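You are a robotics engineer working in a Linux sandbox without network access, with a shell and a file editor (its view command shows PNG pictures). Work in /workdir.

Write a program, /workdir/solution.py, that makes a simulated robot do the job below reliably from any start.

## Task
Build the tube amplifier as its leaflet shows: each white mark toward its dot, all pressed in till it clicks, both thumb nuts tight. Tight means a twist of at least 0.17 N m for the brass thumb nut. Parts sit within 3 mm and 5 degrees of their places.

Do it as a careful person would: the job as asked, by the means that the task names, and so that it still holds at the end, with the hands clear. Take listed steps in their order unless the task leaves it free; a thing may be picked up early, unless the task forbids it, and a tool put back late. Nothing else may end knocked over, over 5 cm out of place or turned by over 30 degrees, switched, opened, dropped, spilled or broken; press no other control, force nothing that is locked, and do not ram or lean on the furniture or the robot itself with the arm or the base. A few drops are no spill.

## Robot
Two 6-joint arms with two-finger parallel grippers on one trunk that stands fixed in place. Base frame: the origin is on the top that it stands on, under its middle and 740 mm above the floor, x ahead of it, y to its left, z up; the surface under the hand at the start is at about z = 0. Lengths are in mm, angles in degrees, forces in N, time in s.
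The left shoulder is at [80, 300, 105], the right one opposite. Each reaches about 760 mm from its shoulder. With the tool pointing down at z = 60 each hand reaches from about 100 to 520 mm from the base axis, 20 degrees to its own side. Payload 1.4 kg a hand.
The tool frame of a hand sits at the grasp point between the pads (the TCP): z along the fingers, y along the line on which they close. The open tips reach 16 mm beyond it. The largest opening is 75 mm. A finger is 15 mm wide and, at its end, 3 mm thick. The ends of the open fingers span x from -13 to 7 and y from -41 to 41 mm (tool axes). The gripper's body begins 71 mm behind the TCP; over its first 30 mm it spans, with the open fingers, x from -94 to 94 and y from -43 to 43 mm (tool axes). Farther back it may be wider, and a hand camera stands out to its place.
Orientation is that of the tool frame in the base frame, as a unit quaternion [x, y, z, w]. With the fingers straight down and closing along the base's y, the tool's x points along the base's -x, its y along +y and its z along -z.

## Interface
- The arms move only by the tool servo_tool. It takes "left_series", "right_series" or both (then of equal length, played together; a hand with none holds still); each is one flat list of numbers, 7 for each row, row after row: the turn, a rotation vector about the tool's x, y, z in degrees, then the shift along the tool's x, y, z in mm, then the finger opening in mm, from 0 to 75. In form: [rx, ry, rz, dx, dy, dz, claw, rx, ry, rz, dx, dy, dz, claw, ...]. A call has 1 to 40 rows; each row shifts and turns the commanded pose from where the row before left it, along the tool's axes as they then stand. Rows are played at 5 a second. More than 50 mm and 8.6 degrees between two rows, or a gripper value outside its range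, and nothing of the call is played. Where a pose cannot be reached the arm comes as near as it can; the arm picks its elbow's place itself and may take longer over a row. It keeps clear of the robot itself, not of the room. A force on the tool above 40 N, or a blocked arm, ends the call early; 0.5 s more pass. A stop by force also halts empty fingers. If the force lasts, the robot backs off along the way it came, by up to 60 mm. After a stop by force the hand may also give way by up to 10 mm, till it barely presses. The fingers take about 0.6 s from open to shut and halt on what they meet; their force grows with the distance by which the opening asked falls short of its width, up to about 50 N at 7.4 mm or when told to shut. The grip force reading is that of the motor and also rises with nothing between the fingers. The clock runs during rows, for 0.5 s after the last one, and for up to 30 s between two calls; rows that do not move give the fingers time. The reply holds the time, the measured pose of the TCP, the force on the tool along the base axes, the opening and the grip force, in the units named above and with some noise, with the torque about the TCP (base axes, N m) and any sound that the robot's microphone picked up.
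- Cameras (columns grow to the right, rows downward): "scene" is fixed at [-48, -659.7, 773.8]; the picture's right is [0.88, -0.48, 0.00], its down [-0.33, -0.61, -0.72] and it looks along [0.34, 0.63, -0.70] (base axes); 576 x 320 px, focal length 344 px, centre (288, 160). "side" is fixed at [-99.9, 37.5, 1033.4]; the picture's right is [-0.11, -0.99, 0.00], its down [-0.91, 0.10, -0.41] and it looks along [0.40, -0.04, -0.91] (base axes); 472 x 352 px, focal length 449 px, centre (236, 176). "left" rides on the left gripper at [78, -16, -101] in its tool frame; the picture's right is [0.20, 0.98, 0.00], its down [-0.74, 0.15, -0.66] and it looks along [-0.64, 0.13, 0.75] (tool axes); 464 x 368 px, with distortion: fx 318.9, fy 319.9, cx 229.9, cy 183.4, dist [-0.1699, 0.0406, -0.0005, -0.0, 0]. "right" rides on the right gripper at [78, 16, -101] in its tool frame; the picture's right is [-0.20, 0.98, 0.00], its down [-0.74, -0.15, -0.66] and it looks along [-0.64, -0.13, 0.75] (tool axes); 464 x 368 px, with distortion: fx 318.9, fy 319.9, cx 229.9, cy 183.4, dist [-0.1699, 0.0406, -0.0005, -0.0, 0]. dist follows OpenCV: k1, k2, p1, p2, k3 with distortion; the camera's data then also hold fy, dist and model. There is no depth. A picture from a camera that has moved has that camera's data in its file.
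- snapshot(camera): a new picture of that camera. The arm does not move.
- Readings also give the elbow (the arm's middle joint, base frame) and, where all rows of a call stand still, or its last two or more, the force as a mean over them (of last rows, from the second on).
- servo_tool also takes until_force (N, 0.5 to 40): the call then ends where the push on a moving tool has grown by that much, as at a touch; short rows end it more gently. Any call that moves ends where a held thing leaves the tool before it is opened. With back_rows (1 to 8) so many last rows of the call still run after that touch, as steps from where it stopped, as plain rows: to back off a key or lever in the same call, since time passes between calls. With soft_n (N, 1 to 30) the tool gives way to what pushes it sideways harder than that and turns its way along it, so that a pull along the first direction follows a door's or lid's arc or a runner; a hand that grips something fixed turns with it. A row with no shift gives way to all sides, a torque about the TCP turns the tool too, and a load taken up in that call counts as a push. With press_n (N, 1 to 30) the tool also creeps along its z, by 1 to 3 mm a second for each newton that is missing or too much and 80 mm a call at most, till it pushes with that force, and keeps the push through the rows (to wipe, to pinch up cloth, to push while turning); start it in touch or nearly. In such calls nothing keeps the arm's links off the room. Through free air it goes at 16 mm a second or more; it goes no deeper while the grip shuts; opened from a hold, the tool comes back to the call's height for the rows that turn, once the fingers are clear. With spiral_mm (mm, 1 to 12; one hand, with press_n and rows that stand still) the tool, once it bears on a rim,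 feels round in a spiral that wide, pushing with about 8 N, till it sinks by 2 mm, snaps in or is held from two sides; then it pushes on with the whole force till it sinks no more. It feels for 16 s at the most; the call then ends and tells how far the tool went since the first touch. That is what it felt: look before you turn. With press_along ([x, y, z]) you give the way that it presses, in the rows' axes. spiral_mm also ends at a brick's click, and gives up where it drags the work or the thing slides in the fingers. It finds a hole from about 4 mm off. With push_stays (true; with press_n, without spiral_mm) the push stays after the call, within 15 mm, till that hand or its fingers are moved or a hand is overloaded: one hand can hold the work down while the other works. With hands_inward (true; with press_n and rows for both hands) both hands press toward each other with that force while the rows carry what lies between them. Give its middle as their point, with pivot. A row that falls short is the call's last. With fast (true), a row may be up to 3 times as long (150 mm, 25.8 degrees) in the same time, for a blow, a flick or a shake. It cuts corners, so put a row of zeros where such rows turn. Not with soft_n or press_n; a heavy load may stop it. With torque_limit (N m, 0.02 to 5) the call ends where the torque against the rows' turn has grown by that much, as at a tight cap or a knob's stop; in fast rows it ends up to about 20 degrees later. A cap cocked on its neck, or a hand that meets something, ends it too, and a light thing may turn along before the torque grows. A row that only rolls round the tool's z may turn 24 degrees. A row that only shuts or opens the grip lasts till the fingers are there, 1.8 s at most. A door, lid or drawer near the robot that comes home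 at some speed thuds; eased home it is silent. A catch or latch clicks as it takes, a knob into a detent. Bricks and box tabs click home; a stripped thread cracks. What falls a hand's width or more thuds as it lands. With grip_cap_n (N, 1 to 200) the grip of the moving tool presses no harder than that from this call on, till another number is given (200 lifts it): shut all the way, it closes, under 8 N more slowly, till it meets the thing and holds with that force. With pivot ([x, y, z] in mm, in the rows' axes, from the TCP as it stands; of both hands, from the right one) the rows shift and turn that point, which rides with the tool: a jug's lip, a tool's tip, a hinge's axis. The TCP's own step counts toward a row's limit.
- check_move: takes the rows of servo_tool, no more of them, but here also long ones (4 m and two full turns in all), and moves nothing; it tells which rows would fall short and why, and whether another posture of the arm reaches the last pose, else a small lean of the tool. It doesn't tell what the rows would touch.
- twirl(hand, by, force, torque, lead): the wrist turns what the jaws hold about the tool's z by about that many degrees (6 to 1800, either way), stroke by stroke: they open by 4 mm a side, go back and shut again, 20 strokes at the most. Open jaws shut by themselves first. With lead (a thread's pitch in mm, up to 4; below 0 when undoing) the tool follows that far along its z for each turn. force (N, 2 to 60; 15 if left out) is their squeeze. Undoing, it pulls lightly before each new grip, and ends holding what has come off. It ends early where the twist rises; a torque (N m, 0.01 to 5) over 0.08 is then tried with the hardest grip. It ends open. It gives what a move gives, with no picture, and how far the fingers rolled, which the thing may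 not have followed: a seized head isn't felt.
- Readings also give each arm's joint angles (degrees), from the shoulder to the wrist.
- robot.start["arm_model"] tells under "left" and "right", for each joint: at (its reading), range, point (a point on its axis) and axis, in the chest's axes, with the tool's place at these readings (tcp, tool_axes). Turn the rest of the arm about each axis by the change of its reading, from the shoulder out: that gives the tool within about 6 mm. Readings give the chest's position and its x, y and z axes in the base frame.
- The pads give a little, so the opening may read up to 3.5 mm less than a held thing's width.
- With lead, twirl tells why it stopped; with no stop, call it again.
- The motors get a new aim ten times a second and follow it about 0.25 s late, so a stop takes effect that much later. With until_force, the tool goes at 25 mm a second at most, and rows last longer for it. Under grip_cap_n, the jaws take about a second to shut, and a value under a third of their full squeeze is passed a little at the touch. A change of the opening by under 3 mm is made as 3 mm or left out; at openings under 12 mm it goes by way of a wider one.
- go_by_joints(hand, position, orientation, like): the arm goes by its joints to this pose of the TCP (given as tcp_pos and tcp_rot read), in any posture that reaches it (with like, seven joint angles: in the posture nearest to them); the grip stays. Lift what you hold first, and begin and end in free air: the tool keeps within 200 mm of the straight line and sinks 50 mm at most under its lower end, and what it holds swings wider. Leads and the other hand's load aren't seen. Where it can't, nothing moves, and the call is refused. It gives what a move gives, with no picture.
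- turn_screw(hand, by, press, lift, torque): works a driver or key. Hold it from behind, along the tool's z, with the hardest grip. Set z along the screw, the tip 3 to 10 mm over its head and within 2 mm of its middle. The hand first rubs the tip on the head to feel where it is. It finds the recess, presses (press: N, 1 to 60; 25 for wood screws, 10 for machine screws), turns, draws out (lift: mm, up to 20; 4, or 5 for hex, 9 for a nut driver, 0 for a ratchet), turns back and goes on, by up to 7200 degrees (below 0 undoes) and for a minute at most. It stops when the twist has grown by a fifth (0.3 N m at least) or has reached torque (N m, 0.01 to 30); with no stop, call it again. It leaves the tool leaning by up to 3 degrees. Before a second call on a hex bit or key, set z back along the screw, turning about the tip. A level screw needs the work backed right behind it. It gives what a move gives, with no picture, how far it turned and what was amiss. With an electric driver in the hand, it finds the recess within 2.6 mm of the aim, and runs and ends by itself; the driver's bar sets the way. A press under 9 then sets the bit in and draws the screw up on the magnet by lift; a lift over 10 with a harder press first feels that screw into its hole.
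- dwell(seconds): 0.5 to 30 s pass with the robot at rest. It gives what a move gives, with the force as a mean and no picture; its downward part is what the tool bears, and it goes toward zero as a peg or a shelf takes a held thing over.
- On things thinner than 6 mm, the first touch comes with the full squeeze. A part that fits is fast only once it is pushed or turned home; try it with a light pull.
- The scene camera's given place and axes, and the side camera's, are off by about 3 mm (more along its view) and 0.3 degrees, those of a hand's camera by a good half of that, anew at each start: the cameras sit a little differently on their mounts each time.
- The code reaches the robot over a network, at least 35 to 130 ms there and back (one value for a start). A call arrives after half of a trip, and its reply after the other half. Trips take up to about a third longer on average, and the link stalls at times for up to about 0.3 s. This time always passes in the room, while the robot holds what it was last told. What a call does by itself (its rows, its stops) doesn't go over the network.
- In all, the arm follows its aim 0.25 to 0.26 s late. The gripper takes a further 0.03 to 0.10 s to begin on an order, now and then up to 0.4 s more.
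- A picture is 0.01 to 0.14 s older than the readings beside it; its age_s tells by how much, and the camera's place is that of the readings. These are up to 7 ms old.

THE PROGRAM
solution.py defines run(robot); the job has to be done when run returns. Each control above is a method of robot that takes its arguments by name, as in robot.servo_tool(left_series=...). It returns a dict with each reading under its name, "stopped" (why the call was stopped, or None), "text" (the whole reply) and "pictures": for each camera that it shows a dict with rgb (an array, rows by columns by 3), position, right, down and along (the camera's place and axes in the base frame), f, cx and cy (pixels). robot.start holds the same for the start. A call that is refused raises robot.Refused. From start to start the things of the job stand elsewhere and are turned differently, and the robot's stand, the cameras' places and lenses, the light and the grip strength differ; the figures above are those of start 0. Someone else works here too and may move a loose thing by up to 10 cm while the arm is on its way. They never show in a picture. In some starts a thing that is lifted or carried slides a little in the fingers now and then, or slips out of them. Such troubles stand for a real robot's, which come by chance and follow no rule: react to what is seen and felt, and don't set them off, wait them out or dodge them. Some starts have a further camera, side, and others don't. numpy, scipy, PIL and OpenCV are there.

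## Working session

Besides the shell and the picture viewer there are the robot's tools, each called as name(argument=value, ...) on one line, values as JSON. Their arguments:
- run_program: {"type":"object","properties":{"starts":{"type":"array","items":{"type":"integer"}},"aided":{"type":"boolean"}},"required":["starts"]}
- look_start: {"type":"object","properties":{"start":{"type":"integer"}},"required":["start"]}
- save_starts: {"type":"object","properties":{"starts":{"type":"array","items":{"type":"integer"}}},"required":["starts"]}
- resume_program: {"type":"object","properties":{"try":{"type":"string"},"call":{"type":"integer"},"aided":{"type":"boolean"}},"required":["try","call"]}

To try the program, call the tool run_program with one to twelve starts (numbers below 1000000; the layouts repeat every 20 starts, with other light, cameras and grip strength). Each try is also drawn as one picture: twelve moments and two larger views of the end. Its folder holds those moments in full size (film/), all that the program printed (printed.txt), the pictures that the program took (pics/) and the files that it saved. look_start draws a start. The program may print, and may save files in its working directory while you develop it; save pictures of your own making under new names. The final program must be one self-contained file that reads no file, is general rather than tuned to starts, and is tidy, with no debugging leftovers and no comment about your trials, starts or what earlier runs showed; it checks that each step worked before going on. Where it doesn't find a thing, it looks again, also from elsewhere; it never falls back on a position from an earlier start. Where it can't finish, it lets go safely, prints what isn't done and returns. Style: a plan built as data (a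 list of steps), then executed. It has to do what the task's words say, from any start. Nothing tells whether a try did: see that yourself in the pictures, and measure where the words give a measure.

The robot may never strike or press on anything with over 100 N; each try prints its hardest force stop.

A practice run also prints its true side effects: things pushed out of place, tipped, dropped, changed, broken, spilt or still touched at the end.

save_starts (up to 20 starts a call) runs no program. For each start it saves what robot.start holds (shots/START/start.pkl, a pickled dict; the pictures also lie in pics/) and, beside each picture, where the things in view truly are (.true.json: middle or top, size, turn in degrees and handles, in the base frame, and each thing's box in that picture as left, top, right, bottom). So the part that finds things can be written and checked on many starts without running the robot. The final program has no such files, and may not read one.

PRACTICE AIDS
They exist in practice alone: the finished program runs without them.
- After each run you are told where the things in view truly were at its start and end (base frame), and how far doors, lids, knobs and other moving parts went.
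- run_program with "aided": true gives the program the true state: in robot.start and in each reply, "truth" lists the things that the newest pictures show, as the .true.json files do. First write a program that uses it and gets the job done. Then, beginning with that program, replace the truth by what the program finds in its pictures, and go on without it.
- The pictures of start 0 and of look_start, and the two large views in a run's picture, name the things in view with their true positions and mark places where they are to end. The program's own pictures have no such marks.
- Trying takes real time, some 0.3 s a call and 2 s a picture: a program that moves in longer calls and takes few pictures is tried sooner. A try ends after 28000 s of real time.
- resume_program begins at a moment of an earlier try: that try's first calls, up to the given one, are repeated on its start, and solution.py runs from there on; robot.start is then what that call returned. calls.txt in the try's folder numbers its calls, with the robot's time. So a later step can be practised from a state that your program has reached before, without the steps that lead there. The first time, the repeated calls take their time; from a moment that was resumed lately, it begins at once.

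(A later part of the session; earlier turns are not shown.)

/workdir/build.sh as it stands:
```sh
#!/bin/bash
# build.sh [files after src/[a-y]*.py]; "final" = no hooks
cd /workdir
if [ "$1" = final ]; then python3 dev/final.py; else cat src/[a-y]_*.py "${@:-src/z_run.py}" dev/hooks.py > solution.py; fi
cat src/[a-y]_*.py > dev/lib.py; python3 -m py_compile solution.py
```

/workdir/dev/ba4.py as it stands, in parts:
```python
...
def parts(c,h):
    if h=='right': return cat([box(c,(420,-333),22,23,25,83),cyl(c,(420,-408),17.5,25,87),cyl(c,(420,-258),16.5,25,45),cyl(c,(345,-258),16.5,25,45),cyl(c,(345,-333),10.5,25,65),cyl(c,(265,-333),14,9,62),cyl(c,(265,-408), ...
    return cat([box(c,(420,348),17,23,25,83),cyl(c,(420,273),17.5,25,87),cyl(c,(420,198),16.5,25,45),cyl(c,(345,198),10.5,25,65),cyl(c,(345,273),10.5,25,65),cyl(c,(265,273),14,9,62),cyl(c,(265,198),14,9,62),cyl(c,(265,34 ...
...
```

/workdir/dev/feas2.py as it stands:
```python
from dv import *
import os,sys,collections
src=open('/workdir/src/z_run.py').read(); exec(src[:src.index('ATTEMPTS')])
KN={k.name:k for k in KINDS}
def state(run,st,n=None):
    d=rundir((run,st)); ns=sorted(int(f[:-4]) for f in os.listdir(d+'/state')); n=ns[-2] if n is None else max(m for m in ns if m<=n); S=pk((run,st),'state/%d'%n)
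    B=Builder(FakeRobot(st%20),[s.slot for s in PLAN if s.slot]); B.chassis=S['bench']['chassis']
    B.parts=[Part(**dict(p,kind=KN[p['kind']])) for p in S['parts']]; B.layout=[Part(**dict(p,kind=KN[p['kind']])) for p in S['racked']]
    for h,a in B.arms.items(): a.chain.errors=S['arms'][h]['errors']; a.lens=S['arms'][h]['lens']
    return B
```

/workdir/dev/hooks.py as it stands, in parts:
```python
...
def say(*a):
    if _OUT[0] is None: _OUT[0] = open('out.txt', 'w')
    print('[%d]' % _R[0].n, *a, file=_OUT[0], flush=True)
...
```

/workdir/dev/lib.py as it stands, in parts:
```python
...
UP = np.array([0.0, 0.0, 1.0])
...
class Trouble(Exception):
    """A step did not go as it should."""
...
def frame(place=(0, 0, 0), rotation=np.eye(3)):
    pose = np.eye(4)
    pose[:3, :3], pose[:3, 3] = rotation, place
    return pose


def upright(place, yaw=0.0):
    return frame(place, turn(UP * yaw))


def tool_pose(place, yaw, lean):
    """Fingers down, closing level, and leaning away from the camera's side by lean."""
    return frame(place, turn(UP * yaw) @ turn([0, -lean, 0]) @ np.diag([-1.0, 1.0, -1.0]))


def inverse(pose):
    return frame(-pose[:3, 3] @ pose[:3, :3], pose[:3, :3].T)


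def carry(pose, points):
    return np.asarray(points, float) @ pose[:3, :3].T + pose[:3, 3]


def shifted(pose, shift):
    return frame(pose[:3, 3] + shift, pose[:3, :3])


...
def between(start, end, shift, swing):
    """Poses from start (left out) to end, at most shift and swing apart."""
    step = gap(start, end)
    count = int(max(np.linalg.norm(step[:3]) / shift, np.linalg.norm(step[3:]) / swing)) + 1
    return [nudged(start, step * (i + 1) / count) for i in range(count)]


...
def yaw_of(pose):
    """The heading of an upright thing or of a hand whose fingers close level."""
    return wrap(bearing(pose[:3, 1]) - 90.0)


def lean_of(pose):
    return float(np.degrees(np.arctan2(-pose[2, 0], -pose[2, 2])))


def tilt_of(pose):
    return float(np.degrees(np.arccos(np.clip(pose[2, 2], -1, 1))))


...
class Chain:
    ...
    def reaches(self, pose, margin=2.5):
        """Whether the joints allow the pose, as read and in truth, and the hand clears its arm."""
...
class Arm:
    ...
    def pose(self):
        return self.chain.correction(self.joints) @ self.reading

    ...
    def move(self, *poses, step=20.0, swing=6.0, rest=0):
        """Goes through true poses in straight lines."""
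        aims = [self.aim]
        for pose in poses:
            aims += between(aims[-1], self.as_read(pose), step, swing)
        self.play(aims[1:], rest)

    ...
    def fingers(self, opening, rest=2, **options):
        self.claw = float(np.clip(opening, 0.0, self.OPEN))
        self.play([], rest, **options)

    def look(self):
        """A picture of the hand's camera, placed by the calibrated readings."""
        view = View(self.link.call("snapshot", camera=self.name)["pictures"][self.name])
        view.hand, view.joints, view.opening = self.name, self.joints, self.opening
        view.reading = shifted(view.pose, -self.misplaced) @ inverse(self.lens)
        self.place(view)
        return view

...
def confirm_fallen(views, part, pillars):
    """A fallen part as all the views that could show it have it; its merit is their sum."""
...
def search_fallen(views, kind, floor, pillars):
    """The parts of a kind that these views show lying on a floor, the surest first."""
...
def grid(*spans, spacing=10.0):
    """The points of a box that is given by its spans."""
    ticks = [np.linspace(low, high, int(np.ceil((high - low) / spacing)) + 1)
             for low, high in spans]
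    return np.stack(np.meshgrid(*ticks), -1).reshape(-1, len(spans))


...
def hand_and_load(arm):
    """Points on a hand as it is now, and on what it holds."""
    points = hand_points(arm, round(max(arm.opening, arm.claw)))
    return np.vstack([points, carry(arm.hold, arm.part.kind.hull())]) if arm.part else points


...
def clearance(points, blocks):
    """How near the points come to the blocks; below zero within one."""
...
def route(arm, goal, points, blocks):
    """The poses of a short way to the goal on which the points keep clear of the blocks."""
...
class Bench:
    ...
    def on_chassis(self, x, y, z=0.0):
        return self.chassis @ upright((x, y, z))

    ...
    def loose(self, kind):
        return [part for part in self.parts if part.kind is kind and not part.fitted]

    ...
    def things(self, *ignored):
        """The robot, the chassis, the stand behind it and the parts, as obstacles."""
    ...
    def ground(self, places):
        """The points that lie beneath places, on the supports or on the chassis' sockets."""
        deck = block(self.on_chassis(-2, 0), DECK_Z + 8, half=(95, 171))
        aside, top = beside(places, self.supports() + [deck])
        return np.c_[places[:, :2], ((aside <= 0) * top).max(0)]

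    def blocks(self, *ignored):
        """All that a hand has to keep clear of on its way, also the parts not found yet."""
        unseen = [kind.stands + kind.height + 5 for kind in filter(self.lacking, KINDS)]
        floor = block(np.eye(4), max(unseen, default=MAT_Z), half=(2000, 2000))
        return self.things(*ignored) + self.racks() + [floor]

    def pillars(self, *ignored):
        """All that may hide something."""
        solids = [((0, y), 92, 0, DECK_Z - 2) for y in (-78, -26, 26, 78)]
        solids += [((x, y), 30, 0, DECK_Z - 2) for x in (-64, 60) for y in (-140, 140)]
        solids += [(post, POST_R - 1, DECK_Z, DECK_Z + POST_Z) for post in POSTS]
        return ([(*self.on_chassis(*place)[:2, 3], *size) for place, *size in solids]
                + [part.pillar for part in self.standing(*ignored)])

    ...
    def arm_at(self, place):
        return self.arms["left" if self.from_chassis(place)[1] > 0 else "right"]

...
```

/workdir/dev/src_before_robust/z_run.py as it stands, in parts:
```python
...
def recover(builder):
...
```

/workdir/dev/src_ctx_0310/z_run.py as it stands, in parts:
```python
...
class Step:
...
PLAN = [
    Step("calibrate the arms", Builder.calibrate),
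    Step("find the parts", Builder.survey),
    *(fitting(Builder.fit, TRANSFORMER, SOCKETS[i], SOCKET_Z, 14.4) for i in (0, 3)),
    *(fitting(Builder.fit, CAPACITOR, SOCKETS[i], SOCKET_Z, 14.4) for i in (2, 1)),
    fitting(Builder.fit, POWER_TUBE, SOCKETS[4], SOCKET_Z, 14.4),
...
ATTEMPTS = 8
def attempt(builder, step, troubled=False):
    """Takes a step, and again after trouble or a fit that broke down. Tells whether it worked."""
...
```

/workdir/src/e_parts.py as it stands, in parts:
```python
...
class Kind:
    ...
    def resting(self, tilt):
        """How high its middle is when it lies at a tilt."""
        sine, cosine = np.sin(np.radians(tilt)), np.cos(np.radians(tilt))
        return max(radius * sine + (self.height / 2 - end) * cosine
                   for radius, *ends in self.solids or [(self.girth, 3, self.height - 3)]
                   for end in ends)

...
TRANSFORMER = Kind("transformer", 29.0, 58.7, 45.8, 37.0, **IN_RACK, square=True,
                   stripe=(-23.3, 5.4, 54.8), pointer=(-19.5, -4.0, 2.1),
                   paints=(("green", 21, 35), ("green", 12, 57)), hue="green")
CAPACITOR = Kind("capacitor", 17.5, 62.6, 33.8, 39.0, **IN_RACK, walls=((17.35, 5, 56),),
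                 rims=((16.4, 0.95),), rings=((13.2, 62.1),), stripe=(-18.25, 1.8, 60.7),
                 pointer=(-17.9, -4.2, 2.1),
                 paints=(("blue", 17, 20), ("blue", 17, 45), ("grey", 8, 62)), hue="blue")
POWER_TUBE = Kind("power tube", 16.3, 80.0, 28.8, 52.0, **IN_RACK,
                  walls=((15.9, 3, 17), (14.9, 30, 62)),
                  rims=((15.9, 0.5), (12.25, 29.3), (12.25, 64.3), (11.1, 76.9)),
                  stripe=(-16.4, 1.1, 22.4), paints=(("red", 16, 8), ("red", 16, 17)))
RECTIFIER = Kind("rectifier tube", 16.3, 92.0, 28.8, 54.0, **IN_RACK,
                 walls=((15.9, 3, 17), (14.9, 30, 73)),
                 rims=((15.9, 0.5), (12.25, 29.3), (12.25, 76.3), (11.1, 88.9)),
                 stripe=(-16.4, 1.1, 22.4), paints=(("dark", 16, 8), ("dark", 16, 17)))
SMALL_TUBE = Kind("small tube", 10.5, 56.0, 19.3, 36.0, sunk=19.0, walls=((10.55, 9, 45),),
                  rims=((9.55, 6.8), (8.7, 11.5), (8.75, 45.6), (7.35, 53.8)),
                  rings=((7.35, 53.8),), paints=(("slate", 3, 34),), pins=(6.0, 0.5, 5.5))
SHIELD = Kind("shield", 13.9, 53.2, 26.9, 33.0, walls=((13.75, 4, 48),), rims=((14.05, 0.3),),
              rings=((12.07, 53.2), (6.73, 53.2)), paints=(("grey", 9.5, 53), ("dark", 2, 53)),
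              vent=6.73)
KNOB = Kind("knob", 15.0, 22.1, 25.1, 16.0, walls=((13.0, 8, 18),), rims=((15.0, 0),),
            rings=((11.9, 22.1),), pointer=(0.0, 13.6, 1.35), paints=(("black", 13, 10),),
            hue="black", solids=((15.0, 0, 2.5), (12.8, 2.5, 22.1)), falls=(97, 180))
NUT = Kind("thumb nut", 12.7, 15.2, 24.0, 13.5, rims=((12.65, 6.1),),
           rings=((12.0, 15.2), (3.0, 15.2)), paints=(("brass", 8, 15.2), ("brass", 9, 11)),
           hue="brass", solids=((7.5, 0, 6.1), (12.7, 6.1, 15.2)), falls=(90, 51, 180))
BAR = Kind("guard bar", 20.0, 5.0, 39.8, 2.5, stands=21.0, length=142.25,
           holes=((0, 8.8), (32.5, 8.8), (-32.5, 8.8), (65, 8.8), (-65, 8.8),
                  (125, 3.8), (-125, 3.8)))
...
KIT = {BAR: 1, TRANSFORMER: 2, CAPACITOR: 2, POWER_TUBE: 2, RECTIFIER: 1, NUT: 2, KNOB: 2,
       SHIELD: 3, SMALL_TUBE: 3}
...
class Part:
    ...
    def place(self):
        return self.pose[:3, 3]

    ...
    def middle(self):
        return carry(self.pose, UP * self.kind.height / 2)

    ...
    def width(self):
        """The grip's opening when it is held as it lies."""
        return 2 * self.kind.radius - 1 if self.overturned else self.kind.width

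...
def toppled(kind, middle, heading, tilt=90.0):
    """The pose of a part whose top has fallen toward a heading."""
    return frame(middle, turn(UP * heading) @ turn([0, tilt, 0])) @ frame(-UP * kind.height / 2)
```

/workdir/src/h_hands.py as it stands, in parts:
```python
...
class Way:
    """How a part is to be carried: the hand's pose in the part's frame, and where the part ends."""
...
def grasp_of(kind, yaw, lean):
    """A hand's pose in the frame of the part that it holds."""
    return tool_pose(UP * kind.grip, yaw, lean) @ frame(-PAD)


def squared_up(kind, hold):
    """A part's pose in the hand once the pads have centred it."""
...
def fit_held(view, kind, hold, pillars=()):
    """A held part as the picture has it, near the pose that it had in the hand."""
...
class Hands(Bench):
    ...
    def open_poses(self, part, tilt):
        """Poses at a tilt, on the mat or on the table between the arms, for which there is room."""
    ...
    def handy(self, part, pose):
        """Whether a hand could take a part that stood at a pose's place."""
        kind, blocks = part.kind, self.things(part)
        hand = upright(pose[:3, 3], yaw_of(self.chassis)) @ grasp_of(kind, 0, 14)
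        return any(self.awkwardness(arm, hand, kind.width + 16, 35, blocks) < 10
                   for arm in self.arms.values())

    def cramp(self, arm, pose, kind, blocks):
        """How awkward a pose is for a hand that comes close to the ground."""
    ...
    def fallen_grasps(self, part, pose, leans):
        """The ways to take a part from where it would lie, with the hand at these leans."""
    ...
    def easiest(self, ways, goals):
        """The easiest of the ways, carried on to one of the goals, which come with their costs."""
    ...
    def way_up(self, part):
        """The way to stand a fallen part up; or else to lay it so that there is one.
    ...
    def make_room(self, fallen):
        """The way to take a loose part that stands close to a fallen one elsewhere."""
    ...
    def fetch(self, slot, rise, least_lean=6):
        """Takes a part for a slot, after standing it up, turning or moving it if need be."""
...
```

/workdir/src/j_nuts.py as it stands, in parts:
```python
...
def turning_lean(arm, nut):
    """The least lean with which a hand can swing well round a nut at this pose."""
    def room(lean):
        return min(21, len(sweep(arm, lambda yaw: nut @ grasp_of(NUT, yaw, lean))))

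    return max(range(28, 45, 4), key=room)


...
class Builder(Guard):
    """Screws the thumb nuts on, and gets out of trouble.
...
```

```bash
cd /workdir; cat > dev/x_drop_tail.py <<'E'


_S = int(__import__('os').getcwd().split('start')[-1]) if 'start' in __import__('os').getcwd() else 0
_KD = [NUT, KNOB, TRANSFORMER, CAPACITOR, POWER_TUBE, SMALL_TUBE, SHIELD, RECTIFIER][_S % 1000 // 100]
_G = np.random.default_rng(_S); ATTEMPTS = 4
def _fetch(b, slot):
    arm = b.arm_at(b.on_chassis(*slot.place)[:3, 3])
    b.way = b.fetch(slot, 20, turning_lean(arm, b.on_chassis(*slot.place, slot.seat + 16))) if slot.kind is NUT else b.fetch(slot, slot.rim + slot.over + 12)
    v = b.way.arm.look(); say('RESULT held', v.n, round(fit_held(v, slot.kind, b.way.arm.hold).merit, 2))
def _drop(b, slot):
    arm = b.way.arm; goal = shifted(b.way.goal, UP * (slot.rim + slot.over + 18)) @ inverse(arm.hold); poses = [arm.pose]
    for p in route(arm, goal, hand_and_load(arm), b.blocks()): poses += between(poses[-1], p, 10, 5)
    k = int(_G.uniform(0.02, 0.7) * len(poses)) + 1; arm.move(*poses[1:k + 1], rest=1)
    tilted = tool_pose(arm.pose[:3, 3], yaw_of(arm.pose), lean_of(arm.pose) - _G.uniform(0, 35 if slot.kind.solids else 10))
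    if arm.chain.reaches(tilted) and clearance(carry(tilted, hand_and_load(arm)), b.blocks()) > 8: arm.move(tilted)
    say('NOTE dropped', (arm.pose @ arm.hold)[:3, 3], round(tilt_of(arm.pose @ arm.hold)))
    arm.fingers(slot.kind.width + 10, 6); arm.fingers(0, 3)
def run(robot):
    b = Builder(robot, [step.slot for step in PLAN if step.slot]); troubled = False
    for step in PLAN[:2] + [p for p in PLAN if p.slot and p.slot.kind is BAR and _KD is NUT]: attempt(b, step)
    slots = [s for s in b.slots if s.kind is _KD]
    for cycle in range(7):
        slot = slots[_S % len(slots)]
        if attempt(b, Step('fetch %d' % cycle, _fetch, slot), troubled):
            if cycle == 6: b.recover(); break
            try: _drop(b, slot)
            except Trouble as t: say('NOTE drop', t)
        else:
            say('RESULT failed', cycle); b.parts = [p for p in b.parts if not p.lying]; KIT[_KD] = len(b.loose(_KD))
            if not KIT[_KD]: break
        troubled = True
E
cat src/z_run.py dev/x_drop_tail.py > dev/x_drop.py; ./build.sh dev/x_drop.py; ./p <<'E'
from feas2 import *
B=state(48,243,264); B.parts=[p for p in B.parts if p.kind is not NUT or p.fitted]
for mid,head,tilt in (((185,-262),176,90),((225,-225),0,90),((225,-225),0,180),((185,-262),0,180),((250,-260),90,51)):
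    g=B.ground(np.array([[*mid,0.]]))[0]; p=Part(NUT,toppled(NUT,g+UP*NUT.resting(tilt),head,tilt)); B.parts.append(p); t=time.time()
    for i in range(3):
        w=B.way_up(p)
        if not w.arm: print(mid,'none'); break
        a,b=w.start@w.grasp,w.goal@w.grasp
        print(mid,head,tilt,w.arm.name,round(w.cost,1),'take',a[:3,3],round(yaw_of(a)),round(lean_of(a)),'put',b[:3,3],round(yaw_of(b)),round(lean_of(b)),'tilt',round(tilt_of(w.goal)),'%.0fs'%(time.time()-t),flush=True)
        if tilt_of(w.goal)<45: break
        q=Part(NUT,w.goal); tl=180 if q.overturned else 90; p.pose=toppled(NUT,B.ground(q.middle[None])[0]+UP*NUT.resting(tl),q.heading,tl)
    B.parts.remove(p)
E
```

```text
(185, -262) none
(225, -225) none
(225, -225) 0 180 right 24.5 take [ 225.   -227.37   28.4 ] -90 -10 put [ 175.57 -431.54   28.4 ] -60 -10 tilt 180 38s
(225, -225) 0 180 right 17.5 take [ 177.04 -434.08   26.77] -60 -34 put [ 204.39 -420.83   30.99] -90 41 tilt 105 67s
(225, -225) 0 180 right 7.9 take [ 204.39 -437.48   27.77] -90 -34 put [199.74 108.94  29.06] 60 31 tilt 25 80s
(185, -262) 0 180 right 17.8 take [ 186.59 -262.92   28.55] -30 -6 put [ 175.3  -431.07   28.55] -60 -6 tilt 180 38s
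(185, -262) 0 180 right 17.5 take [ 177.04 -434.08   26.77] -60 -34 put [ 204.39 -420.83   30.99] -90 41 tilt 105 65s
(185, -262) 0 180 right 7.9 take [ 204.39 -437.48   27.77] -90 -34 put [199.74 108.94  29.06] 60 31 tilt 25 77s
(250, -260) 90 51 right 9.2 take [ 250.   -258.47   29.67] -90 2 put [ 205.86 -431.83   28.59] -60 -24 tilt 25 10s
```

```bash
cd /workdir; ./p <<'E'
cut('e_parts','    @property\n    def width(self):','    @property\n    def model','''    @property
    def tumbled(self):
        """Whether it is squat and lies, so that the fingers can pinch it any way round."""
        return self.lying and bool(self.kind.solids)

''')
sub('e_parts','''    def resembles(self, other):''','''    def fills(self, opening):
        """Whether a grip with this opening may be holding it."""
        if self.tumbled:
            return self.kind.height - 4 < opening < 2.4 * self.kind.radius
        return abs(opening - self.kind.width) <= 3

    def resembles(self, other):''')
sub('h_hands','abs(arm.opening - part.width) > 3','not part.fills(arm.opening)')
sub('j_nuts','abs(arm.opening - part.width) > 3','not part.fills(arm.opening)')
sub('h_hands','''    start: np.ndarray = None
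''','''    spin: float = 0.0               # by how much a squat part is taken to be turned
''')
sub('e_parts','''    @property
    def reversed(self):
        """The same lying part, end for end."""
        pose = toppled(self.kind, self.middle, self.heading + 180, 180 - tilt_of(self.pose))
        return Part(self.kind, pose)
''','''    @property
    def reversed(self):
        """The same lying part, end for end."""
        pose = toppled(self.kind, self.middle, self.heading + 180, 180 - tilt_of(self.pose))
        return Part(self.kind, pose)

    def spun(self, angle):
        """Its pose when it is turned about the upright through its middle."""
        return upright(self.middle, angle) @ frame(-self.middle) @ self.pose
''')
cut('h_hands','    def fallen_grasps(','    def easiest','''    def fallen_grasps(self, part, pose, leans):
        """The ways to take a part from where it would lie, with the hand at these leans."""
        kind, blocks, ways = part.kind, self.things(part), []
        alongs = (-3, -7, -10) if kind.solids else (0, 12, -12)
        for arm, side, lean, along in itertools.product(self.arms.values(), (1, -1), leans, alongs):
            grasp = grasp_of(kind, 90 - 90 * side, lean + side * tilt_of(pose))
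            grasp = frame((min(0.0, kind.girth - 12.5), 0, along)) @ grasp
            cost = self.cramp(arm, pose @ grasp, kind, blocks) + abs(along) / 2
            ways.append(Way(cost, arm, part, grasp))
        return [way for way in ways if np.isfinite(way.cost)]

    def beds(self, part, tilt):
        """The open poses at a tilt from which a hand can take a part on, with the costs of that."""
        poses = self.open_poses(part, tilt)
        if tilt < 45:
            return [(0, pose) for pose in poses if self.handy(part, pose)]
        return [(way.cost, pose) for pose in poses for way in self.fallen_grasps(part, pose, [-34])
                if lean_of(way.grasp) > 0]

''')
cut('h_hands','    def way_up(self, part):','    def make_room','''    def way_up(self, part):
        """The way to stand a fallen part up; or else to lay it so that there is one.

        A squat part is let go of before it has quite come round, and tips the rest of the way.
        Where it can't be held square, it is pinched askew and laid in the open.
        """
        kind, leans = part.kind, range(-38, 47, 4)
        square = self.fallen_grasps(part, part.pose, leans)
        askew = [replace(way, spin=spin) for spin in range(30, 180, 30) if kind.solids
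                 for way in self.fallen_grasps(part, part.spun(spin), leans)]
        if part.overturned:
            choices = [(square + askew, kind.falls[0] + 15), (square + askew, 180)]
        else:
            choices = [(square, 25 * bool(kind.solids)), (square, kind.falls[0]),
                       (askew, tilt_of(part.pose))]
        found = (self.easiest(ways, self.beds(part, tilt)) for ways, tilt in choices if ways)
        return next((way for way in found if way.arm), None)

''')
sub('h_hands','''        way = self.way_up(part)
        part.pose = way.start if way.arm else part.pose
        way = way if way.arm else self.make_room(part)
''','''        way = self.way_up(part) or self.make_room(part)
''')
sub('h_hands','''            pose = shifted(part.pose, UP * (rise + max(0.0, lowest - part.place[2])))
''','''            pose = shifted(part.spun(way.spin), UP * (rise + max(0.0, lowest - part.place[2])))
''')
sub('h_hands','''        arm.part, arm.hold = part, squared_up(kind, inverse(arm.pose) @ part.pose)
        arm.taken = shifted(arm.hold, [0, arm.middle, 0])
''','''        hold = squared_up(kind, inverse(arm.pose) @ part.spun(way.spin))
        arm.part = part
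        arm.hold = arm.taken = shifted(hold, [0, arm.middle, 0])
''')
sub('h_hands','''            raise Trouble("the %s is lost" % kind.name)
''','''            raise Trouble("the %s is lost" % kind.name)
        if part.tumbled:
            return
''')
sub('g_bench','''        seen = [confirm_fallen(views, guess, self.pillars(part)) for guess in (part, part.reversed)]
''','''        floor = self.ground(part.middle + grid((-25, 25), (-25, 25), (0, 0), spacing=2.5))
        seen = [confirm_fallen(views, guess, self.pillars(part)) for guess in (part, part.reversed)]
        seen += search_fallen(views, part.kind, floor, self.pillars(part))[:1]
''')
E
cat src/z_run.py dev/x_drop_tail.py > dev/x_drop.py; ./build.sh dev/x_drop.py; ./p <<'E'
from feas2 import *
B=state(48,243,264); B.parts=[p for p in B.parts if p.kind is not NUT or p.fitted]
for mid,head,tilt in (((185,-262),176,90),((225,-225),0,90),((225,-225),0,180),((185,-262),0,51),((250,-260),90,51)):
    g=B.ground(np.array([[*mid,0.]]))[0]; p=Part(NUT,toppled(NUT,g+UP*NUT.resting(tilt),head,tilt)); B.parts.append(p); t=time.time()
    for i in range(3):
        w=B.way_up(p)
        if not w: print(mid,'none'); break
        a,b=p.spun(w.spin)@w.grasp,w.goal@w.grasp
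        print(mid,head,tilt,w.arm.name,round(w.cost,1),w.spin,'take',a[:3,3],round(yaw_of(a)),round(lean_of(a)),'put',b[:3,3],round(yaw_of(b)),round(lean_of(b)),'tilt',round(tilt_of(w.goal)),'%.0fs'%(time.time()-t),flush=True)
        if tilt_of(w.goal)<45: break
        q=Part(NUT,w.goal); tl=180 if q.overturned else 90; p.pose=toppled(NUT,B.ground(q.middle[None])[0]+UP*NUT.resting(tl),q.heading,tl)
    B.parts.remove(p)
E
```

```text
(185, -262) 176 90 right 12.1 150 take [ 188.92 -264.65   29.55] -34 -6 put [ 204.39 -434.01   29.55] -90 -6 tilt 90 22s
(185, -262) 176 90 right 7.9 0.0 take [ 204.39 -437.48   27.77] -90 -34 put [199.74 108.94  29.06] 60 31 tilt 25 39s
(225, -225) 0 90 right 24.0 120 take [ 221.12 -218.27   28.13] 120 -30 put [ 204.39 -437.05   28.13] -90 -30 tilt 90 26s
(225, -225) 0 90 right 7.9 0.0 take [ 204.39 -437.48   27.77] -90 -34 put [199.74 108.94  29.06] 60 31 tilt 25 43s
(225, -225) 0 180 right 38.6 120 take [ 222.57 -220.79   27.13] 120 -30 put [ 204.39 -420.37   30.66] -90 45 tilt 105 22s
(225, -225) 0 180 right 7.9 0.0 take [ 204.39 -437.48   27.77] -90 -34 put [199.74 108.94  29.06] 60 31 tilt 25 38s
(185, -262) 0 51 right 11.7 90 take [ 185.   -254.88   28.07] 90 -30 put [ 204.39 -436.4    28.07] -90 -30 tilt 51 9s
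(185, -262) 0 51 right 7.9 0.0 take [ 204.39 -437.48   27.77] -90 -34 put [199.74 108.94  29.06] 60 31 tilt 25 26s
(250, -260) 90 51 right 9.2 0.0 take [ 250.   -258.47   29.67] -90 2 put [ 205.86 -431.83   28.59] -60 -24 tilt 25 13s
```

run_program(starts=[5000,5001,5002,5003,5104,5105])

```text
start 5000: the program ran to its end; ended at 322 s after 160 calls; force stops 0; side effects: none; picture: runs/049_start5000/film.png
truly, at the start (base frame, mm): amplifier chassis middle [355.0, -30.0, 97.0], turned -90.0 degrees; guard bar middle [203.0, -30.0, 24.0], turned -90.0 degrees; output transformer middle [420.0, 348.0, 47.0], turned -73.0 degrees; can capacitor middle [420.0, 273.0, 49.0], turned -87.0 degrees; red-based power tube middle [420.0, 198.0, 58.0], turned -101.0 degrees; control knob middle [265.0, 348.0, 20.0], turned -115.0 degrees; output transformer middle [420.0, -333.0, 47.0], turned -68.0 degrees; can capacitor middle [420.0, -408.0, 49.0], turned -82.0 degrees; red-based power tube middle [420.0, -258.0, 58.0], turned -96.0 degrees; control knob middle [265.0, -408.0, 20.0], turned -110.0 degrees; black-based rectifier tube middle [345.0, -258.0, 64.0], turned -63.0 degrees; small tube middle [345.0, 198.0, 37.0], turned -77.0 degrees; tube shield middle [265.0, 273.0, 36.0], turned -91.0 degrees; small tube middle [345.0, 273.0, 37.0], turned -105.0 degrees; tube shield middle [265.0, -333.0, 36.0], turned -119.0 degrees; small tube middle [345.0, -333.0, 37.0], turned -72.0 degrees
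truly, at the end (base frame, mm): amplifier chassis middle [355.0, -30.0, 97.0], turned -90.0 degrees; guard bar middle [357.0, -30.0, 177.0], turned -90.0 degrees; output transformer middle [420.0, 348.0, 47.0], turned -73.0 degrees; can capacitor middle [420.0, 273.0, 49.0], turned -87.0 degrees; red-based power tube middle [420.0, 198.0, 58.0], turned -101.0 degrees; control knob middle [265.0, 348.0, 20.0], turned -115.0 degrees; output transformer middle [420.0, -333.0, 47.0], turned -68.0 degrees; can capacitor middle [420.0, -408.0, 49.0], turned -82.0 degrees; red-based power tube middle [420.0, -258.0, 58.0], turned -96.0 degrees; control knob middle [265.0, -408.0, 20.0], turned -110.0 degrees; black-based rectifier tube middle [345.0, -258.0, 64.0], turned -63.0 degrees; small tube middle [345.0, 198.0, 37.0], turned -77.0 degrees; tube shield middle [265.0, 273.0, 36.0], turned -91.0 degrees; small tube middle [345.0, 273.0, 37.0], turned -105.0 degrees; tube shield middle [265.0, -333.0, 36.0], turned -119.0 degrees; small tube middle [345.0, -333.0, 37.0], turned -72.0 degrees

start 5001: the program ran to its end; ended at 273 s after 145 calls; force stops 0; side effects: none; picture: runs/049_start5001/film.png
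truly, at the start (base frame, mm): amplifier chassis middle [355.0, -30.0, 97.0], turned -90.0 degrees; guard bar middle [203.0, -30.0, 24.0], turned -90.0 degrees; output transformer middle [420.0, 348.0, 47.0], turned -73.0 degrees; can capacitor middle [420.0, 273.0, 49.0], turned -87.0 degrees; red-based power tube middle [420.0, 198.0, 58.0], turned -101.0 degrees; control knob middle [265.0, 348.0, 20.0], turned -115.0 degrees; output transformer middle [420.0, -333.0, 47.0], turned -68.0 degrees; can capacitor middle [420.0, -408.0, 49.0], turned -82.0 degrees; red-based power tube middle [420.0, -258.0, 58.0], turned -96.0 degrees; control knob middle [265.0, -408.0, 20.0], turned -110.0 degrees; black-based rectifier tube middle [345.0, -258.0, 64.0], turned -63.0 degrees; small tube middle [345.0, 198.0, 37.0], turned -77.0 degrees; tube shield middle [265.0, 273.0, 36.0], turned -91.0 degrees; small tube middle [345.0, 273.0, 37.0], turned -105.0 degrees; tube shield middle [265.0, -333.0, 36.0], turned -119.0 degrees; small tube middle [345.0, -333.0, 37.0], turned -72.0 degrees
truly, at the end (base frame, mm): amplifier chassis middle [355.0, -30.0, 97.0], turned -90.0 degrees; guard bar middle [357.0, -30.0, 177.0], turned -90.0 degrees; output transformer middle [420.0, 348.0, 47.0], turned -73.0 degrees; can capacitor middle [420.0, 273.0, 49.0], turned -87.0 degrees; red-based power tube middle [420.0, 198.0, 58.0], turned -101.0 degrees; output transformer middle [420.0, -333.0, 47.0], turned -68.0 degrees; can capacitor middle [420.0, -408.0, 49.0], turned -82.0 degrees; red-based power tube middle [420.0, -258.0, 58.0], turned -96.0 degrees; control knob middle [265.0, -408.0, 20.0], turned -110.0 degrees; black-based rectifier tube middle [345.0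, -258.0, 64.0], turned -63.0 degrees; small tube middle [345.0, 198.0, 37.0], turned -77.0 degrees; tube shield middle [265.0, 273.0, 36.0], turned -91.0 degrees; small tube middle [345.0, 273.0, 37.0], turned -105.0 degrees; tube shield middle [265.0, -333.0, 36.0], turned -119.0 degrees; small tube middle [345.0, -333.0, 37.0], turned -72.0 degrees; tube shield middle [265.0, 198.0, 36.0], turned -86.0 degrees

start 5002: the program ran to its end; ended at 232 s after 127 calls; force stops 0; side effects: none; picture: runs/049_start5002/film.png
truly, at the start (base frame, mm): amplifier chassis middle [357.0, -28.0, 97.0], turned -91.0 degrees; guard bar middle [205.0, -25.0, 24.0], turned -91.0 degrees; output transformer middle [427.0, 349.0, 47.0], turned -74.0 degrees; can capacitor middle [426.0, 274.0, 49.0], turned -88.0 degrees; red-based power tube middle [425.0, 199.0, 58.0], turned -102.0 degrees; control knob middle [272.0, 352.0, 20.0], turned -116.0 degrees; output transformer middle [417.0, -332.0, 47.0], turned -69.0 degrees; can capacitor middle [416.0, -407.0, 49.0], turned -83.0 degrees; red-based power tube middle [418.0, -257.0, 58.0], turned -97.0 degrees; control knob middle [261.0, -404.0, 20.0], turned -111.0 degrees; black-based rectifier tube middle [343.0, -255.0, 64.0], turned -64.0 degrees; small tube middle [350.0, 201.0, 37.0], turned -78.0 degrees; tube shield middle [271.0, 277.0, 36.0], turned -92.0 degrees; small tube middle [351.0, 276.0, 37.0], turned -106.0 degrees; tube shield middle [262.0, -329.0, 36.0], turned -120.0 degrees; small tube middle [342.0, -330.0, 37.0], turned -73.0 degrees
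truly, at the end (base frame, mm): amplifier chassis middle [357.0, -28.0, 97.0], turned -91.0 degrees; guard bar middle [359.0, -27.0, 177.0], turned -91.0 degrees; output transformer middle [427.0, 349.0, 47.0], turned -74.0 degrees; can capacitor middle [426.0, 274.0, 49.0], turned -88.0 degrees; red-based power tube middle [425.0, 199.0, 58.0], turned -102.0 degrees; control knob middle [272.0, 352.0, 20.0], turned -116.0 degrees; output transformer middle [417.0, -332.0, 47.0], turned -69.0 degrees; can capacitor middle [416.0, -407.0, 49.0], turned -83.0 degrees; red-based power tube middle [418.0, -257.0, 58.0], turned -97.0 degrees; control knob middle [261.0, -404.0, 20.0], turned -111.0 degrees; black-based rectifier tube middle [343.0, -255.0, 64.0], turned -64.0 degrees; small tube middle [350.0, 201.0, 37.0], turned -78.0 degrees; tube shield middle [271.0, 277.0, 36.0], turned -92.0 degrees; small tube middle [351.0, 276.0, 37.0], turned -106.0 degrees; tube shield middle [262.0, -329.0, 36.0], turned -120.0 degrees; small tube middle [342.0, -330.0, 37.0], turned -73.0 degrees

start 5003: the program ran to its end; ended at 266 s after 144 calls; force stops 0; side effects: none; picture: runs/049_start5003/film.png
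truly, at the start (base frame, mm): amplifier chassis middle [349.0, -38.0, 97.0], turned -89.0 degrees; guard bar middle [197.0, -39.0, 24.0], turned -89.0 degrees; output transformer middle [410.0, 341.0, 47.0], turned -72.0 degrees; can capacitor middle [411.0, 266.0, 49.0], turned -86.0 degrees; red-based power tube middle [412.0, 191.0, 58.0], turned -100.0 degrees; control knob middle [256.0, 339.0, 20.0], turned -114.0 degrees; output transformer middle [417.0, -340.0, 47.0], turned -67.0 degrees; can capacitor middle [418.0, -415.0, 49.0], turned -81.0 degrees; red-based power tube middle [416.0, -265.0, 58.0], turned -95.0 degrees; control knob middle [263.0, -417.0, 20.0], turned -109.0 degrees; black-based rectifier tube middle [341.0, -266.0, 64.0], turned -62.0 degrees; small tube middle [337.0, 190.0, 37.0], turned -76.0 degrees; tube shield middle [256.0, 264.0, 36.0], turned -90.0 degrees; small tube middle [336.0, 265.0, 37.0], turned -104.0 degrees; tube shield middle [262.0, -342.0, 36.0], turned -118.0 degrees; small tube middle [342.0, -341.0, 37.0], turned -71.0 degrees
truly, at the end (base frame, mm): amplifier chassis middle [349.0, -38.0, 97.0], turned -89.0 degrees; guard bar middle [351.0, -37.0, 177.0], turned -89.0 degrees; output transformer middle [410.0, 341.0, 47.0], turned -72.0 degrees; can capacitor middle [411.0, 266.0, 49.0], turned -86.0 degrees; red-based power tube middle [412.0, 191.0, 58.0], turned -100.0 degrees; control knob middle [256.0, 339.0, 20.0], turned -114.0 degrees; output transformer middle [417.0, -340.0, 47.0], turned -67.0 degrees; can capacitor middle [418.0, -415.0, 49.0], turned -81.0 degrees; red-based power tube middle [416.0, -265.0, 58.0], turned -95.0 degrees; control knob middle [263.0, -417.0, 20.0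], turned -109.0 degrees; black-based rectifier tube middle [341.0, -266.0, 64.0], turned -62.0 degrees; small tube middle [337.0, 190.0, 37.0], turned -76.0 degrees; tube shield middle [256.0, 264.0, 36.0], turned -90.0 degrees; small tube middle [336.0, 265.0, 37.0], turned -104.0 degrees; tube shield middle [262.0, -342.0, 36.0], turned -118.0 degrees; small tube middle [342.0, -341.0, 37.0], turned -71.0 degrees

start 5104: the program ran to its end; ended at 179 s after 81 calls; force stops 0; side effects: none; picture: runs/049_start5104/film.png
truly, at the start (base frame, mm): amplifier chassis middle [350.0, -27.0, 97.0], turned -89.0 degrees; guard bar middle [198.0, -29.0, 24.0], turned -89.0 degrees; output transformer middle [409.0, 352.0, 47.0], turned -72.0 degrees; can capacitor middle [411.0, 277.0, 49.0], turned -86.0 degrees; red-based power tube middle [412.0, 202.0, 58.0], turned -100.0 degrees; control knob middle [254.0, 350.0, 20.0], turned -114.0 degrees; output transformer middle [420.0, -329.0, 47.0], turned -67.0 degrees; can capacitor middle [421.0, -404.0, 49.0], turned -81.0 degrees; red-based power tube middle [418.0, -254.0, 58.0], turned -95.0 degrees; control knob middle [266.0, -406.0, 20.0], turned -109.0 degrees; black-based rectifier tube middle [343.0, -255.0, 64.0], turned -62.0 degrees; small tube middle [337.0, 201.0, 37.0], turned -76.0 degrees; tube shield middle [256.0, 275.0, 36.0], turned -90.0 degrees; small tube middle [336.0, 276.0, 37.0], turned -104.0 degrees; tube shield middle [265.0, -331.0, 36.0], turned -118.0 degrees; small tube middle [345.0, -330.0, 37.0], turned -71.0 degrees
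truly, at the end (base frame, mm): amplifier chassis middle [350.0, -27.0, 97.0], turned -89.0 degrees; guard bar middle [198.0, -29.0, 24.0], turned -89.0 degrees; output transformer middle [409.0, 352.0, 47.0], turned -72.0 degrees; can capacitor middle [411.0, 277.0, 49.0], turned -86.0 degrees; red-based power tube middle [412.0, 202.0, 58.0], turned -100.0 degrees; control knob middle [254.0, 350.0, 20.0], turned -114.0 degrees; output transformer middle [420.0, -329.0, 47.0], turned -67.0 degrees; can capacitor middle [421.0, -404.0, 49.0], turned -81.0 degrees; red-based power tube middle [418.0, -254.0, 58.0], turned -95.0 degrees; control knob middle [258.0, -371.0, 20.0], turned -31.0 degrees; black-based rectifier tube middle [343.0, -255.0, 64.0], turned -62.0 degrees; small tube middle [337.0, 201.0, 37.0], turned -76.0 degrees; tube shield middle [256.0, 275.0, 36.0], turned -90.0 degrees; small tube middle [336.0, 276.0, 37.0], turned -104.0 degrees; tube shield middle [265.0, -331.0, 36.0], turned -118.0 degrees; small tube middle [345.0, -330.0, 37.0], turned -71.0 degrees

start 5105: the program ran to its end; ended at 167 s after 78 calls; force stops 0; side effects: none; picture: runs/049_start5105/film.png
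truly, at the start (base frame, mm): amplifier chassis middle [359.0, -33.0, 97.0], turned -91.0 degrees; guard bar middle [207.0, -30.0, 24.0], turned -91.0 degrees; output transformer middle [434.0, 343.0, 47.0], turned -74.0 degrees; can capacitor middle [432.0, 268.0, 49.0], turned -88.0 degrees; red-based power tube middle [430.0, 193.0, 58.0], turned -102.0 degrees; control knob middle [279.0, 347.0, 20.0], turned -116.0 degrees; output transformer middle [417.0, -338.0, 47.0], turned -69.0 degrees; can capacitor middle [415.0, -413.0, 49.0], turned -83.0 degrees; red-based power tube middle [418.0, -263.0, 58.0], turned -97.0 degrees; control knob middle [260.0, -409.0, 20.0], turned -111.0 degrees; black-based rectifier tube middle [343.0, -261.0, 64.0], turned -64.0 degrees; small tube middle [355.0, 195.0, 37.0], turned -78.0 degrees; tube shield middle [277.0, 272.0, 36.0], turned -92.0 degrees; small tube middle [357.0, 270.0, 37.0], turned -106.0 degrees; tube shield middle [262.0, -334.0, 36.0], turned -120.0 degrees; small tube middle [342.0, -336.0, 37.0], turned -73.0 degrees
truly, at the end (base frame, mm): amplifier chassis middle [359.0, -33.0, 97.0], turned -91.0 degrees; guard bar middle [207.0, -30.0, 24.0], turned -91.0 degrees; output transformer middle [434.0, 343.0, 47.0], turned -74.0 degrees; can capacitor middle [432.0, 268.0, 49.0], turned -88.0 degrees; red-based power tube middle [430.0, 193.0, 58.0], turned -102.0 degrees; control knob middle [234.0, 221.0, 20.0], turned -178.0 degrees; output transformer middle [417.0, -338.0, 47.0], turned -69.0 degrees; can capacitor middle [415.0, -413.0, 49.0], turned -83.0 degrees; red-based power tube middle [418.0, -263.0, 58.0], turned -97.0 degrees; control knob middle [260.0, -409.0, 20.0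], turned -111.0 degrees; black-based rectifier tube middle [343.0, -261.0, 64.0], turned -64.0 degrees; small tube middle [355.0, 195.0, 37.0], turned -78.0 degrees; tube shield middle [277.0, 272.0, 36.0], turned -92.0 degrees; small tube middle [357.0, 270.0, 37.0], turned -106.0 degrees; tube shield middle [262.0, -334.0, 36.0], turned -120.0 degrees; small tube middle [342.0, -336.0, 37.0], turned -73.0 degrees
```

```bash
cd /workdir; grep -A14 CRASH runs/049_start5000/out.txt | cut -c1-200 | tail -12; for s in 5000 5001 5002 5003 5104 5105; do grep "NOTE dr\|TROUBLE\|Error" runs/049_start$s/out.txt | cut -c1-200; done
```

```text
         ~~~~^^^
  File "solution.py", line 2754, in run
    if attempt(b, Step('fetch %d' % cycle, _fetch, slot), troubled):
       ~~~~~~~^^^^^^^^^^^^^^^^^^^^^^^^^^^^^^^^^^^^^^^^^^^^^^^^^^^^^
  File "solution.py", line 2711, in attempt
    save_state(builder, step.name)
    ~~~~~~~~~~^^^^^^^^^^^^^^^^^^^^
  File "solution.py", line 2811, in save_state
    _os.makedirs('state', exist_ok=True); _pickle.dump(_state(b), open('state/%d.pkl' % _R[0].n, 'wb')); say('== state', tag)
                                          ~~~~~~~~~~~~^^^^^^^^^^^^^^^^^^^^^^^^^^^^^^^^^^^^^^^^^^^^^^^^^
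_pickle.PicklingError: Can't pickle <class '<run_path>.Way'>: import of module '<run_path>' failed

[154] NOTE dropped [ 255.5 -257.9   41.7] 13
_pickle.PicklingError: Can't pickle <class '<run_path>.Way'>: import of module '<run_path>' failed
[139] NOTE dropped [208.2 -18.6  69.5] 26
_pickle.PicklingError: Can't pickle <class '<run_path>.Way'>: import of module '<run_path>' failed
[115] NOTE dropped [ 270.7 -210.1  122.8] 19
_pickle.PicklingError: Can't pickle <class '<run_path>.Way'>: import of module '<run_path>' failed
[138] NOTE dropped [234.   -5.1 120. ] 17
_pickle.PicklingError: Can't pickle <class '<run_path>.Way'>: import of module '<run_path>' failed
[69] NOTE dropped [ 259.3 -343.8  105. ] 33
_pickle.PicklingError: Can't pickle <class '<run_path>.Way'>: import of module '<run_path>' failed
[72] NOTE dropped [246.6 210.3 140.5] 16
_pickle.PicklingError: Can't pickle <class '<run_path>.Way'>: import of module '<run_path>' failed
```

```bash
cd /workdir; sed -i 's/b\.way/_W[0]/g; s/^_G = /_W = [None]; _G = /' dev/x_drop_tail.py; cat src/z_run.py dev/x_drop_tail.py > dev/x_drop.py; ./build.sh dev/x_drop.py; grep -n "_W" dev/x_drop_tail.py | cut -c1-120
```

```text
5:_W = [None]; _G = np.random.default_rng(_S); ATTEMPTS = 4
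8:    _W[0] = b.fetch(slot, 20, turning_lean(arm, b.on_chassis(*slot.place, slot.seat + 16))) if slot.kind is NUT else b
9:    v = _W[0].arm.look(); say('RESULT held', v.n, round(fit_held(v, slot.kind, _W[0].arm.hold).merit, 2))
11:    arm = _W[0].arm; goal = shifted(_W[0].goal, UP * (slot.rim + slot.over + 18)) @ inverse(arm.hold); poses = [arm.p
```

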